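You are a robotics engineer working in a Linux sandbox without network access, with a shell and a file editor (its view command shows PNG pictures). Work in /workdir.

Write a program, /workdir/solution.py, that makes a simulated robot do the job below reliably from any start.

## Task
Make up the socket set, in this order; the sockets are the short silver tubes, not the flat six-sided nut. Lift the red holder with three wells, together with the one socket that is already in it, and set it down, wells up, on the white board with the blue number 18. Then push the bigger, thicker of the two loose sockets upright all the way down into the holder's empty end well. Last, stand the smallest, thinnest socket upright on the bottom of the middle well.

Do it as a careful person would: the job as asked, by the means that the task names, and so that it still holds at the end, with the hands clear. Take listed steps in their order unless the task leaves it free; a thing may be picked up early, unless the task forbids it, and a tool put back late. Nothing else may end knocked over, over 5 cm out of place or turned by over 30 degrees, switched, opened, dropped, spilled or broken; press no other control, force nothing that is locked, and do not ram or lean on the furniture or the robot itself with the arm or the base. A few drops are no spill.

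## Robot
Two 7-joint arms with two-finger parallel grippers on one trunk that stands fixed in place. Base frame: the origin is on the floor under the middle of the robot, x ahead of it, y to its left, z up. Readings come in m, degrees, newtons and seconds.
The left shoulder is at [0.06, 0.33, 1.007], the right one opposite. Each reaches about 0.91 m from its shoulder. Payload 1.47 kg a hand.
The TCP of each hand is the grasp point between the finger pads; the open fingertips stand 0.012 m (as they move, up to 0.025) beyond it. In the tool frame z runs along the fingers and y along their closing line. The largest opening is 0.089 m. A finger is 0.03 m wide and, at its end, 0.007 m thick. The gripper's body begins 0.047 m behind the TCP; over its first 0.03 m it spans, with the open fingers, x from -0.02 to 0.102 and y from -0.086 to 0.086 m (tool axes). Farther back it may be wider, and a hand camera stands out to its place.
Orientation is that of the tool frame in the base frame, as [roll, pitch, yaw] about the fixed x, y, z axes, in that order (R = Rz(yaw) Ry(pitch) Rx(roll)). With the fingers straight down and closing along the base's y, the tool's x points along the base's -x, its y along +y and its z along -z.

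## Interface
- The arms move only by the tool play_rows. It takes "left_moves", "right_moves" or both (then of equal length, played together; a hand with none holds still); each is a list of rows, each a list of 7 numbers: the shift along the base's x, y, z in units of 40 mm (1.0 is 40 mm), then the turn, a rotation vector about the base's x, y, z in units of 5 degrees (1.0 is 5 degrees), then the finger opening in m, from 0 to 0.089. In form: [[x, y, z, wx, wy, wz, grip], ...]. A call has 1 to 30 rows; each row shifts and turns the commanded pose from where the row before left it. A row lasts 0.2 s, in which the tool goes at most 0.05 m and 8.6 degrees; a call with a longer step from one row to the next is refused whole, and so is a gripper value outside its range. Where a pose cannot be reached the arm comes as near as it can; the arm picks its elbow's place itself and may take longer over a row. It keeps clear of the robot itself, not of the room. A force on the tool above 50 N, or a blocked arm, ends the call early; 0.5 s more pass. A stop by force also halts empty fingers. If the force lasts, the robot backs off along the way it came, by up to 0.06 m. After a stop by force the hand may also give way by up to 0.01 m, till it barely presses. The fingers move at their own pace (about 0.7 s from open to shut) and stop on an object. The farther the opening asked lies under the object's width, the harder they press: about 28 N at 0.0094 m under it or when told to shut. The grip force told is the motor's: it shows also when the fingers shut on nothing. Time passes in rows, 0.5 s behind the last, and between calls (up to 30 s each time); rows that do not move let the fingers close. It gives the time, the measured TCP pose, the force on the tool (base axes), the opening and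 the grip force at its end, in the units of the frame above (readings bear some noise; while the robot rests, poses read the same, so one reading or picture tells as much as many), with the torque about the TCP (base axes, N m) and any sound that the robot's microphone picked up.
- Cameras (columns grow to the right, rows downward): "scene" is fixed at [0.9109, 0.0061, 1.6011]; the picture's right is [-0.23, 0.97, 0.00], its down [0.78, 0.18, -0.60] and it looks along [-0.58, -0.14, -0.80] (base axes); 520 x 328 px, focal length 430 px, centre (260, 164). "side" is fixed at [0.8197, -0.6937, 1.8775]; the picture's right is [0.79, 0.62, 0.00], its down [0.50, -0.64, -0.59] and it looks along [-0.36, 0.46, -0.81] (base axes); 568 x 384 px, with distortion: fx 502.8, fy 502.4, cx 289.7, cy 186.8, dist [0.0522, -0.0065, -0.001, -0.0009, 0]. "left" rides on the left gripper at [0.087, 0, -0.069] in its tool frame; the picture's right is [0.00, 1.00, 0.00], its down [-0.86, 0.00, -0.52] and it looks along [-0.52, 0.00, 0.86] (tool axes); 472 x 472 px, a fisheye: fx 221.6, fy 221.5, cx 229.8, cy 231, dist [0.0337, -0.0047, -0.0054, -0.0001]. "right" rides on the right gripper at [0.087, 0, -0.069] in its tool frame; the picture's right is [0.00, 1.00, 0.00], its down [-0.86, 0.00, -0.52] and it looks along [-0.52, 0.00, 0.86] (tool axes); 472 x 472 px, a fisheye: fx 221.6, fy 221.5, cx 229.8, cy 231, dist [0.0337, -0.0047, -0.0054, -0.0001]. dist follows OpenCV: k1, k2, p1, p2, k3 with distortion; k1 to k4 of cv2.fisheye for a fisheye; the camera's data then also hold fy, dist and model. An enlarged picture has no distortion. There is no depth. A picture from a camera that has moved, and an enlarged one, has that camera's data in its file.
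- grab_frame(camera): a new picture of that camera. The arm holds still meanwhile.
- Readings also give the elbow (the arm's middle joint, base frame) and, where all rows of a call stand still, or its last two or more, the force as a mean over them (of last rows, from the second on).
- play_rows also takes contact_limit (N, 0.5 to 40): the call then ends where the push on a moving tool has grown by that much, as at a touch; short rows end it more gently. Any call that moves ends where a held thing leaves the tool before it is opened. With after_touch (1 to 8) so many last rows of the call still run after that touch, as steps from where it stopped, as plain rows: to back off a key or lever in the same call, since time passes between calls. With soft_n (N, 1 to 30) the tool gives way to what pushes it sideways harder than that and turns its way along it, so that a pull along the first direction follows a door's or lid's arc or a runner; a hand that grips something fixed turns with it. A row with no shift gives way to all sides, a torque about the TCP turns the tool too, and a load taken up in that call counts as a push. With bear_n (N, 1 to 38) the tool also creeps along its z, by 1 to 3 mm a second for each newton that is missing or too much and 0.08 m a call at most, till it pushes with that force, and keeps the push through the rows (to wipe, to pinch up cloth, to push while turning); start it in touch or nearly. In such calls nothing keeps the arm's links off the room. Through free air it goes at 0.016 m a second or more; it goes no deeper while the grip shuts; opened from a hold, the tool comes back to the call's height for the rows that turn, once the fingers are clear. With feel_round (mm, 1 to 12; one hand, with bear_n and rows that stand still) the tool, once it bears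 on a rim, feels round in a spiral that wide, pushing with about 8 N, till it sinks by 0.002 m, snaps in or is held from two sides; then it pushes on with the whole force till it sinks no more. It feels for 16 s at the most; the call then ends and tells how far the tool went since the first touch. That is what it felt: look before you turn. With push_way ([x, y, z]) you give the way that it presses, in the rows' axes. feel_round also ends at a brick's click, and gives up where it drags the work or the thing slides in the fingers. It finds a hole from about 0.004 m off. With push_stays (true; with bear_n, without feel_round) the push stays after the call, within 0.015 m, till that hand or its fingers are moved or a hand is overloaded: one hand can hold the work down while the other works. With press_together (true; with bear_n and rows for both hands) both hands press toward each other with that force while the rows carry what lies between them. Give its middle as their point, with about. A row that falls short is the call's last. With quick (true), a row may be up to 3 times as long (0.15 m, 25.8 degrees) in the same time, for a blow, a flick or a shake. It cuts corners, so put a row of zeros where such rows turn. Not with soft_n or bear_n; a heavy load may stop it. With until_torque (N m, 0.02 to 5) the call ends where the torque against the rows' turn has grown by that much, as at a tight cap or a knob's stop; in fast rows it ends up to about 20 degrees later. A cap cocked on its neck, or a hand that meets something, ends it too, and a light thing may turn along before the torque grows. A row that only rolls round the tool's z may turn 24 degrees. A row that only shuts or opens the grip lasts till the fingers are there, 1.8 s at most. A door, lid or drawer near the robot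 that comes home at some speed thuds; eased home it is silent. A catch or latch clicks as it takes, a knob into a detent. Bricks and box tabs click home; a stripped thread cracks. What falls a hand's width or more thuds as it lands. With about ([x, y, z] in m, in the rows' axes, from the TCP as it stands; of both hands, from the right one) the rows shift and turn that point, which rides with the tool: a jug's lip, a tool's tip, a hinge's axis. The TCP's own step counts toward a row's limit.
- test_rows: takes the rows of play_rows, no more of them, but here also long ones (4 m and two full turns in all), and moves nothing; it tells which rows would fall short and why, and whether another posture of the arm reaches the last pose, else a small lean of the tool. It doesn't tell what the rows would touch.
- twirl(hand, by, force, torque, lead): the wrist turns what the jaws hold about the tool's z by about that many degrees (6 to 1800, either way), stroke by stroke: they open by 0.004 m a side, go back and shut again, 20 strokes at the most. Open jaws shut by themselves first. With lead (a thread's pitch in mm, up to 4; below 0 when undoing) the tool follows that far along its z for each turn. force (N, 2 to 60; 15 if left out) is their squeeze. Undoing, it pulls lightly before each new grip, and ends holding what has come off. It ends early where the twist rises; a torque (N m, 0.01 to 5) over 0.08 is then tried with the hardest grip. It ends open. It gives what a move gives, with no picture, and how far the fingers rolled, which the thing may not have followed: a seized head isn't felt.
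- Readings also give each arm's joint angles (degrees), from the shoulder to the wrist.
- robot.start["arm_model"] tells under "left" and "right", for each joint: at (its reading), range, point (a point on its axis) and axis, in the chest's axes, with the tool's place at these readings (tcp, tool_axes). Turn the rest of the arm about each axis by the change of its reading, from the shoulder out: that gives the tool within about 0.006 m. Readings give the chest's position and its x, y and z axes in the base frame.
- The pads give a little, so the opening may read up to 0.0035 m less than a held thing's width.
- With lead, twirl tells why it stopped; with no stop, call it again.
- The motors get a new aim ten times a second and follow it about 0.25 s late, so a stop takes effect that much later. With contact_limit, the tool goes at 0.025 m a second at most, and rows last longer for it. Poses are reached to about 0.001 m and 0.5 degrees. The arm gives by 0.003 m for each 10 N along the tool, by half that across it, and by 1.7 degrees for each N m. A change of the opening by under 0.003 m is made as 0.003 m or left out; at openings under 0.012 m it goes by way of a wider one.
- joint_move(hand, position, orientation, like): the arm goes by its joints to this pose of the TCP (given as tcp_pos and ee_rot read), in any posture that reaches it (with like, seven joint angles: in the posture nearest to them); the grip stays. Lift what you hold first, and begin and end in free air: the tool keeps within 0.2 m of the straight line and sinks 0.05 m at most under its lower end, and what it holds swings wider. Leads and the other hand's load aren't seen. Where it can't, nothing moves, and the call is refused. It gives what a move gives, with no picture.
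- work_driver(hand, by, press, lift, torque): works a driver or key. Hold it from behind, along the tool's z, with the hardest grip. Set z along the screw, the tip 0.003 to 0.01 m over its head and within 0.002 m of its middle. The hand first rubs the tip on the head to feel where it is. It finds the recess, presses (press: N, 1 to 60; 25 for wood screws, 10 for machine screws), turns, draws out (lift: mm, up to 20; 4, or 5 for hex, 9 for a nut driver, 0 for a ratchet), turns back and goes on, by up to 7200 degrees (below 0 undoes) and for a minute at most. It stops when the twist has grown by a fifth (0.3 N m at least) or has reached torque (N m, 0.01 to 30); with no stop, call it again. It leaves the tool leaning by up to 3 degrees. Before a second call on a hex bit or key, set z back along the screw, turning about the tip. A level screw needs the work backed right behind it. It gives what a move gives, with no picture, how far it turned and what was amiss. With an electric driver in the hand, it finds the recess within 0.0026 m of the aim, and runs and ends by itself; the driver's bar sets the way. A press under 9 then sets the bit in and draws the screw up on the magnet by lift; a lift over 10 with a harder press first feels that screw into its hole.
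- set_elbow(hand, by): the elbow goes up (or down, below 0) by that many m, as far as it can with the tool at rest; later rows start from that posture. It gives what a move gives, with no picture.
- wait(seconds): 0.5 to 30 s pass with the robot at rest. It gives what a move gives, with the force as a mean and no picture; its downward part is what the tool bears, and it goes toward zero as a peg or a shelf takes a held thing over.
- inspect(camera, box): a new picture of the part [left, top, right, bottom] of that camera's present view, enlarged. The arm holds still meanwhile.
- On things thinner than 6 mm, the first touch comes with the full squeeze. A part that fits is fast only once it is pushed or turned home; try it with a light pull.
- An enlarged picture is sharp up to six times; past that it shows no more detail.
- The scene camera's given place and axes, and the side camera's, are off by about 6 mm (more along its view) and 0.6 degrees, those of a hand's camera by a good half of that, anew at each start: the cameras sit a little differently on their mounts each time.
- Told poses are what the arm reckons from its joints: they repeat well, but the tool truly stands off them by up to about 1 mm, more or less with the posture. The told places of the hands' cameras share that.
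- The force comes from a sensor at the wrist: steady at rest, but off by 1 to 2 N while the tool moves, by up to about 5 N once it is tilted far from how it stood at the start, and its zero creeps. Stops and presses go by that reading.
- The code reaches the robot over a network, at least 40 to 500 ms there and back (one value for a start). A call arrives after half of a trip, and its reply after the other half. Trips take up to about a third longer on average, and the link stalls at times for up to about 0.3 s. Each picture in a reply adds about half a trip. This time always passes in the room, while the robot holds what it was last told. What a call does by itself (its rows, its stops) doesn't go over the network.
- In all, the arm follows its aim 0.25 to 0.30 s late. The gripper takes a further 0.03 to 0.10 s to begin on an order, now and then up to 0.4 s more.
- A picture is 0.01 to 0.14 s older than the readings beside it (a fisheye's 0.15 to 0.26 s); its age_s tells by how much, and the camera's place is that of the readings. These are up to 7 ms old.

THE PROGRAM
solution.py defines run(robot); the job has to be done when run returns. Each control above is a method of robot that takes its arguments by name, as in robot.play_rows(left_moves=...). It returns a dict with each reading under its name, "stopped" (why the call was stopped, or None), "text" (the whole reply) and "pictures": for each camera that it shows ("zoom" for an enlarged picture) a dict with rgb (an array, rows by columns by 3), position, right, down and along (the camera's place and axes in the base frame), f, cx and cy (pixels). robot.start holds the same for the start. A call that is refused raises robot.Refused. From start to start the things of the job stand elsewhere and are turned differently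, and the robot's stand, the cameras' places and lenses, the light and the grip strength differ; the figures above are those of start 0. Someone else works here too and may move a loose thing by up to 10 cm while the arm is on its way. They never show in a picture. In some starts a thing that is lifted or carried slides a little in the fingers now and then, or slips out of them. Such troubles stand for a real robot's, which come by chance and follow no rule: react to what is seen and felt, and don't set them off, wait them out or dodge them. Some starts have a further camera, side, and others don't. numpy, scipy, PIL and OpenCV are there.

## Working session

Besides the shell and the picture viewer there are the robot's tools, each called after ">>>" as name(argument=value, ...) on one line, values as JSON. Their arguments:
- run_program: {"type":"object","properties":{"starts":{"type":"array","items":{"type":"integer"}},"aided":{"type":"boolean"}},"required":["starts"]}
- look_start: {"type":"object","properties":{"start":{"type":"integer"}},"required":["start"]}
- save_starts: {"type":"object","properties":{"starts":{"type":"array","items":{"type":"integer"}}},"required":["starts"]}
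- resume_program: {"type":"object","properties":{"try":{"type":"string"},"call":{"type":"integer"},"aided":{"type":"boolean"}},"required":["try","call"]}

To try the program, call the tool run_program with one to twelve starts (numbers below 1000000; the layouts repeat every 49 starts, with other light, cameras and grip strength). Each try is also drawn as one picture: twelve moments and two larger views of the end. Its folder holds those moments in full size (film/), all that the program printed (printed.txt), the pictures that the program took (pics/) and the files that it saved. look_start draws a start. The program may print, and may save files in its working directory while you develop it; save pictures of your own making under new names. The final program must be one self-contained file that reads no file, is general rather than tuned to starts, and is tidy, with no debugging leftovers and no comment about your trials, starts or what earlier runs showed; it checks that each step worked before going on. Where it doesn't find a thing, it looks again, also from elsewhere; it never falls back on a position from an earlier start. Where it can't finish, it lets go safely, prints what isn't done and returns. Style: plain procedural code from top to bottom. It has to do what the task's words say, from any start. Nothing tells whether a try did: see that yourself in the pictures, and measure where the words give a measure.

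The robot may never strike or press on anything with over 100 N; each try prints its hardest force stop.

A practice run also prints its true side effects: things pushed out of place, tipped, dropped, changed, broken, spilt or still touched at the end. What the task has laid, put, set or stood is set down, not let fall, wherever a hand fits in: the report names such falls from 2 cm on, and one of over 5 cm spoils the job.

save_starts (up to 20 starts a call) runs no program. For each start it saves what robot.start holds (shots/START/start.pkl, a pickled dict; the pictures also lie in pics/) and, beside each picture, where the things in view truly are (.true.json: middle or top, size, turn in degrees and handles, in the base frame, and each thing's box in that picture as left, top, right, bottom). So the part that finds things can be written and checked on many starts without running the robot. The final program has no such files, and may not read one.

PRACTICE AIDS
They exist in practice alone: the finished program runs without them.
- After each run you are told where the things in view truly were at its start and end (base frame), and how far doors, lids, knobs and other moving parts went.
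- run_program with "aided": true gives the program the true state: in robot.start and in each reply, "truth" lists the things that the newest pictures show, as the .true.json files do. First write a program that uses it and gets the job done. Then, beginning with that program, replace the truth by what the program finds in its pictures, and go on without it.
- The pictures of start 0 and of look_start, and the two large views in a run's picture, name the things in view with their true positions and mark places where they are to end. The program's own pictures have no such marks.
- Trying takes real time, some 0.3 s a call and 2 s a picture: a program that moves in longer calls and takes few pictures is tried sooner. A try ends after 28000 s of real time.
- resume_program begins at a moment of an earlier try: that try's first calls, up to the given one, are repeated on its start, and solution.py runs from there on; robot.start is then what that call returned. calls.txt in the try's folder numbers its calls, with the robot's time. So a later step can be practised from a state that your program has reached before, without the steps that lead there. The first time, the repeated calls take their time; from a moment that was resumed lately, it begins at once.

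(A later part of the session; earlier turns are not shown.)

```bash
cd /workdir; sed -n '/#83/,/ 493.8/p' runs/010_start3/out.txt | cut -c1-170 | grep -v "#.*w 0.06" | head -70
```

```text
 216.1    #83 left None [0.4396, 0.1512, 0.8545] F [0.3, 0.4, -0.4] w 0.0139 stopped in row 5 (left hand): the held thing left the tool; the commanded pose is now the  
 216.1  > recover()
 219.8  > survey()
 225.8      truth ('socket holder', 0.04) ([0.45, 0.141, 0.788], 29.0, 0)
 225.8      truth ('socket', 0.025) ([0.424, 0.178, 0.803], 76.0, 57)
 291.6   = locate(holder, (pic88, pic90, pic92, pic94, pic96), [0.6200 -0.0800], (0.42, 0.5), <(122585, 3)>) -> [0.4600 0.1260 0.7800 120.0] [1.7s]
 291.6  places {'board': '[0.5500 -0.1220 0.7800 84.0]', 'holder': '[0.4600 0.1260 0.7800 120.0]', 'big': '[0.6080 0.0270 0.7800 0.0000]', 'small': '[0.6340 0.1240 0.7800
 291.6  = plan_grasp(holder) -> (left, 300, 0, True) 
 291.6  > take(holder, (left, 300, 0, True))
 323.7   = fit_block(pic140, holder, [0.4600 0.1260 0.7800 120.0]) -> ([0.4499 0.1405 0.7800 119.1], 0.4375) 
 330.2   = fit_block(pic143, holder, [0.4499 0.1405 0.7800 119.1]) -> ([0.4497 0.1405 0.7800 119.1], 0.375) 
 334.4  < take -> True 
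 334.4  > deliver((left, 300, 0, True))
 334.4   > carry([0.5550 -0.1276 0.8183 -45.0 0.0000], 0.035)
 340.7      truth ('socket holder', 0.04) ([0.55, -0.122, 0.834], 45.0, 0)
 340.7      truth ('socket', 0.025) ([0.516, -0.093, 0.849], 91.0, 58)
 340.7   = fit_block(pic148, board, [0.5500 -0.1220 0.7800 84.0]) -> ([0.5483 -0.1228 0.7800 82.3], 0.5781) 
 340.7   > set_down([0.5483 -0.1228 0.7920 135.0], 315, 0)
 347.6    #150 left 8 [0.5543, -0.1298, 0.8186] F [0.5, 0.2, -0.7] w 0.04 stopped in row 18 (left hand): the force on the tool changed by as much as was asked; the  
 352.8  > review(left)
 352.8      truth ('socket holder', 0.04) ([0.549, -0.124, 0.8], 45.0, 0)
 352.8      truth ('socket', 0.025) ([0.514, -0.095, 0.815], 92.0, 58)
 352.8   = fit_block(pic154, holder, [0.5483 -0.1228 0.7920 135.0]) -> ([0.5486 -0.1240 0.7920 135.2], 0.4375) 
 352.8   = fit_ring(pic154, seated, [0.5769 -0.1522 0.8290]) -> ([0.5827 -0.1505 0.8291], [0.0312 -0.5540 0.8319], 0.4167) 
 352.8  < review -> False 
 352.8  = fit_block(pic155, board, [0.5483 -0.1228 0.7800 82.3]) -> ([0.5492 -0.1235 0.7800 82.5], 0.5) 
 352.8  = plan_grasp(big) -> (left, 330, 0, True) [1.1s]
 352.8  > take(big, (left, 330, 0, True))
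 361.2   = fit_ring(pic159, big, [0.6080 0.0270 0.8140]) -> ([0.6071 0.0257 0.8139], [0.0012 -0.0016 1.0000], 0.9375) 
 367.5   #161 left 4 [0.6071, 0.0251, 0.821] F [-0.1, -0.1, -0.8] w 0.0444  
 367.5   = fit_ring(pic162, big, [0.6071 0.0257 0.8140]) -> ([0.6071 0.0255 0.8140], [0.0010 0.0007 1.0000], 0.8542) 
 371.7  < take -> True 
 371.7  > deliver((left, 330, 0, True))
 371.7   > carry([0.5206 -0.0953 0.8359 -44.8 0.0000], 0.035)
 376.5      truth ('socket holder', 0.04) ([0.547, -0.126, 0.8], 51.0, 0)
 376.5      truth ('socket', 0.026) ([0.521, -0.095, 0.847], -78.0, 0)
 376.5      truth ('socket', 0.025) ([0.509, -0.101, 0.815], 98.0, 58)
 376.5   = fit_block(pic167, holder, [0.5486 -0.1240 0.7920 135.2]) -> ([0.5463 -0.1263 0.7920 141.1], 0.5) 
 376.5   = fit_ring(pic167, big, [0.5202 -0.0960 0.8643], 0.014, [-0.7071 -0.7071 0.0052]) -> ([0.5203 -0.0953 0.8636], [0.0075 0.0178 0.9998], 0.6458) 
 376.5   = check_hold(pic167) -> 0.2 
 376.5   > insert(321.1, 0.2)
 381.7    #169 left 4 [0.5155, -0.1008, 0.8489] F [0.0, 0.2, 0.2] w 0.0276 stopped in row 10 (left hand): the force on the tool changed by as much as was asked; the  
 383.5   < insert -> False 
 383.5   > carry([0.5155 -0.1007 0.8366 -38.9 0.2000], 0.035)
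 386.9      truth ('socket holder', 0.04) ([0.537, -0.137, 0.8], 72.0, 0)
 386.9      truth ('socket', 0.026) ([0.516, -0.101, 0.848], -73.0, 0)
 386.9      truth ('socket', 0.025) ([0.493, -0.127, 0.815], 119.0, 58)
 386.9   = fit_block(pic173, holder, [0.5463 -0.1263 0.7920 141.1]) -> ([0.5371 -0.1368 0.7920 161.7], 0.5) 
 386.9   = fit_ring(pic173, big, [0.5156 -0.1010 0.8646], 0.014, [-0.6307 -0.7760 -0.0000]) -> ([0.5164 -0.1009 0.8673], [0.1675 -0.1404 0.9758], 0.4167) 
 386.9   = check_hold(pic173) -> 0.2 
 386.9   > insert(341.7, 0.2)
 393.0    #175 left 4 [0.4992, -0.1243, 0.8489] F [0.3, 0.3, -0.1] w 0.0276 stopped in row 11 (left hand): the force on the tool changed by as much as was asked; the  
 394.8   < insert -> False 
 394.8   > carry([0.4992 -0.1236 0.8366 -18.3 0.2000], 0.035)
 398.2      truth ('socket holder', 0.04) ([0.529, -0.151, 0.8], 92.0, 0)
 398.2      truth ('socket', 0.026) ([0.499, -0.123, 0.848], -52.0, 0)
 398.2      truth ('socket', 0.025) ([0.488, -0.157, 0.815], 132.0, 50)
 398.2   = fit_block(pic179, holder, [0.5371 -0.1368 0.7920 161.7]) -> ([0.5290 -0.1508 0.7920 182.4], 0.5312) 
 398.2   = fit_ring(pic179, big, [0.4993 -0.1239 0.8638], 0.014, [-0.3140 -0.9494 0.0000]) -> ([0.4996 -0.1235 0.8667], [0.2537 -0.0841 0.9636], 0.4375) 
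 398.2   = check_hold(pic179) -> 0.4 
 398.2   > insert(362.4, 0.4)
 405.5    #182 left 4 [0.4893, -0.1516, 0.8488] F [0.2, 0.2, -0.3] w 0.0276 stopped in row 9 (left hand): the force on the tool changed by as much as was asked; the c 
 407.2   < insert -> False 
 407.2   > carry([0.4888 -0.1519 0.8366 2.4 0.4000], 0.035)
 410.7      truth ('socket holder', 0.04) ([0.526, -0.165, 0.8], 112.0, 0)
 410.7      truth ('socket', 0.026) ([0.489, -0.152, 0.848], -32.0, 1)
 410.7      truth ('socket', 0.025) ([0.49, -0.185, 0.815], 151.0, 46)
 410.7   = fit_block(pic186, holder, [0.5290 -0.1508 0.7920 182.4]) -> ([0.5264 -0.1649 0.7920 202.5], 0.5) 
 410.7   = fit_ring(pic186, big, [0.4890 -0.1529 0.8639], 0.014, [0.0436 -0.9990 0.0052]) -> ([0.4891 -0.1522 0.8661], [0.1348 0.0253 0.9906], 0.5833) 
 410.7   = check_hold(pic186) -> 8.402 
```

```bash
cd /workdir && for r in 009_start1 009_start4 009_start5 010_start2 010_start8 010_start9; do echo == $r; grep -E "#.* (25|38|4) \[.* w 0.0(2[5-9][0-9]*)? |truth \('socket', 0.026\) \(\[.*0.81[0-9]\]|fit_ring.*big.*0.8290|truth \('socket holder.*0.8\]" runs/$r/out.txt | sed 's/stopped in row/row/; s/(.* hand): the force.*//' | cut -c1-150; done
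```

```text
== 009_start1
 193.7      truth ('socket holder', 0.04) ([0.449, -0.137, 0.8], 120.0, 0)
 232.3    #106 left 4 [0.4844, -0.1163, 0.8413] F [0.3, -0.6, 0.8] w 0.0279 row 17 
 238.8    #107 left 25 [0.4869, -0.1185, 0.8317] F [-3.2, 3.5, 23.7] w 0.0279  
 245.9       truth ('socket holder', 0.04) ([0.45, -0.136, 0.8], 120.0, 0)
 245.9       truth ('socket', 0.026) ([0.485, -0.116, 0.813], 106.0, 1)
 245.9    = fit_ring(pic113, big, [0.4847 -0.1154 0.8290]) -> ([0.4845 -0.1160 0.8290], [0.0145 -0.0007 0.9999], 0.9583) 
 254.0   #116 left 4 [0.4849, -0.1152, 0.8526] F [0.2, 0.2, 1.3] w 0.0 row 19 
 259.2   #117 left 38 [0.4891, -0.1199, 0.8527] F [-0.5, 0.7, 2.6] w 0.0 row 23 
 274.2      truth ('socket holder', 0.04) ([0.454, -0.14, 0.8], 120.0, 0)
 274.2      truth ('socket', 0.026) ([0.489, -0.121, 0.812], 105.0, 0)
 302.7   = fit_ring(pic139, big, [0.4882 -0.1195 0.8290]) -> ([0.4887 -0.1195 0.8291], [0.0012 -0.0026 1.0000], 0.9583) 
== 009_start4
 240.1      truth ('socket holder', 0.04) ([0.521, -0.321, 0.8], 30.0, 0)
 288.1    #111 right 4 [0.5411, -0.3557, 0.8426] F [0.2, -0.2, -1.1] w 0.0281 row 16 
 294.5    #112 right 25 [0.5455, -0.356, 0.8323] F [-0.5, -0.4, 0.4] w 0.0272 row 28 
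 301.5       truth ('socket holder', 0.04) ([0.523, -0.323, 0.8], 35.0, 0)
 301.5       truth ('socket', 0.026) ([0.546, -0.356, 0.813], -111.0, 0)
 301.5    = fit_ring(pic117, big, [0.5456 -0.3552 0.8290]) -> ([0.5458 -0.3552 0.8301], [0.0049 0.0019 1.0000], 0.75) 
 310.3   #120 right 4 [0.5457, -0.3548, 0.8531] F [-0.1, -0.3, 0.3] w 0.0 row 16 
 315.0   #121 right 38 [0.5508, -0.3554, 0.8529] F [-1.4, -0.4, 3.5] w 0.0 row 19 
 340.6      truth ('socket holder', 0.04) ([0.527, -0.323, 0.8], 36.0, 0)
 340.6      truth ('socket', 0.026) ([0.551, -0.355, 0.812], -111.0, 0)
 433.4   = fit_ring(pic171, big, [0.5504 -0.3557 0.8290]) -> ([0.5507 -0.3561 0.8302], [-0.0019 -0.0045 1.0000], 0.9167) 
== 009_start5
 205.2      truth ('socket holder', 0.04) ([0.398, -0.18, 0.8], 30.0, 0)
 246.3    #111 right 4 [0.419, -0.2132, 0.8419] F [0.2, -0.1, -0.5] w 0.0275 row 16 
 251.6    #112 right 25 [0.4228, -0.2119, 0.8334] F [-0.2, -0.5, 0.4] w 0.0272 row 24 
 257.4       truth ('socket holder', 0.04) ([0.403, -0.177, 0.8], 29.0, 0)
 257.4       truth ('socket', 0.026) ([0.423, -0.212, 0.813], -7.0, 0)
 257.4    = fit_ring(pic117, big, [0.4226 -0.2119 0.8290]) -> ([0.4230 -0.2117 0.8290], [0.0274 0.0043 0.9996], 0.625) 
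 264.8   #120 right 4 [0.4234, -0.2118, 0.8544] F [-0.3, -0.1, 0.5] w 0.0 row 17 
 268.7   #121 right 38 [0.4289, -0.2106, 0.8543] F [0.5, -0.3, 1.8] w 0.0 row 16 
 291.4      truth ('socket holder', 0.04) ([0.408, -0.176, 0.8], 29.0, 0)
 291.4      truth ('socket', 0.026) ([0.427, -0.211, 0.812], -7.0, 0)
 319.1   = fit_ring(pic145, big, [0.4270 -0.2113 0.8290]) -> ([0.4272 -0.2115 0.8293], [0.0032 -0.0037 1.0000], 0.8958) 
== 010_start2
 247.3      truth ('socket holder', 0.04) ([0.486, -0.23, 0.8], -150.0, 0)
 410.9    #166 left 4 [0.4662, -0.1953, 0.8446] F [0.4, -0.2, 0.1] w 0.028 row 14 
 417.9    #167 left 25 [0.4692, -0.1993, 0.8335] F [-2.2, 3.0, 21.9] w 0.028  
 426.8       truth ('socket holder', 0.04) ([0.485, -0.23, 0.8], -151.0, 0)
 426.8       truth ('socket', 0.026) ([0.466, -0.195, 0.813], -46.0, 1)
 426.8    = fit_ring(pic173, big, [0.4667 -0.1943 0.8290]) -> ([0.4669 -0.1944 0.8292], [0.0086 0.0021 1.0000], 0.8542) 
 435.9   #176 left 4 [0.4664, -0.1941, 0.8544] F [0.0, 0.5, 0.8] w 0.0 row 17 
 442.1   #177 left 38 [0.469, -0.2, 0.8543] F [0.3, 0.0, 0.9] w 0.0 row 26 
 466.6      truth ('socket holder', 0.04) ([0.488, -0.237, 0.8], -151.0, 0)
 466.6      truth ('socket', 0.026) ([0.469, -0.202, 0.813], -46.0, 0)
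 499.0   = fit_ring(pic201, big, [0.4691 -0.2014 0.8290]) -> ([0.4692 -0.2018 0.8296], [-0.0060 0.0059 1.0000], 0.8542) 
== 010_start8
 203.5      truth ('socket holder', 0.04) ([0.462, -0.289, 0.8], 90.0, 0)
 233.6    #105 right 4 [0.5024, -0.2878, 0.8431] F [-0.4, 0.1, -0.1] w 0.0284 row 15 
 238.9    #106 right 25 [0.5057, -0.2874, 0.8351] F [-0.2, -0.1, -0.6] w 0.0284 row 23 
 244.9       truth ('socket holder', 0.04) ([0.465, -0.288, 0.8], 91.0, 0)
 244.9       truth ('socket', 0.026) ([0.505, -0.288, 0.813], 27.0, 0)
 244.9    = fit_ring(pic111, big, [0.5045 -0.2873 0.8290]) -> ([0.5055 -0.2871 0.8303], [0.0045 0.0030 1.0000], 0.9583) 
 252.6   #114 right 4 [0.505, -0.2881, 0.8539] F [-0.5, -0.1, 0.1] w 0.0 row 17 
 256.7   #115 right 38 [0.5099, -0.2876, 0.8538] F [0.0, 0.2, 2.8] w 0.0 row 17 
 267.6      truth ('socket holder', 0.04) ([0.469, -0.288, 0.8], 90.0, 0)
 267.6      truth ('socket', 0.026) ([0.509, -0.287, 0.812], 27.0, 0)
== 010_start9
 231.6      truth ('socket holder', 0.04) ([0.379, -0.17, 0.8], -150.0, 0)
 261.7    #106 left 4 [0.3589, -0.1368, 0.8444] F [0.3, -0.1, -0.5] w 0.0264 row 15 
 267.3    #107 left 25 [0.3607, -0.1396, 0.8362] F [-0.2, 0.7, 0.1] w 0.0264 row 24 
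 274.1       truth ('socket holder', 0.04) ([0.381, -0.173, 0.8], -150.0, 0)
 274.1       truth ('socket', 0.026) ([0.361, -0.139, 0.813], -106.0, 0)
 274.1    = fit_ring(pic112, big, [0.3605 -0.1396 0.8290]) -> ([0.3607 -0.1400 0.8297], [-0.0030 0.0053 1.0000], 0.9167) 
 282.8   #115 left 4 [0.361, -0.1401, 0.8546] F [0.1, 0.1, 0.1] w 0.0 row 17 
 287.8   #116 left 38 [0.3628, -0.1432, 0.8547] F [-0.2, 1.0, 1.4] w 0.0 row 20 
 299.7      truth ('socket holder', 0.04) ([0.383, -0.177, 0.8], -150.0, 0)
 299.7      truth ('socket', 0.026) ([0.363, -0.143, 0.812], -106.0, 0)
 372.4   = fit_ring(pic155, big, [0.3624 -0.1432 0.8290]) -> ([0.3624 -0.1433 0.8291], [0.0005 -0.0020 1.0000], 0.8542) 
```

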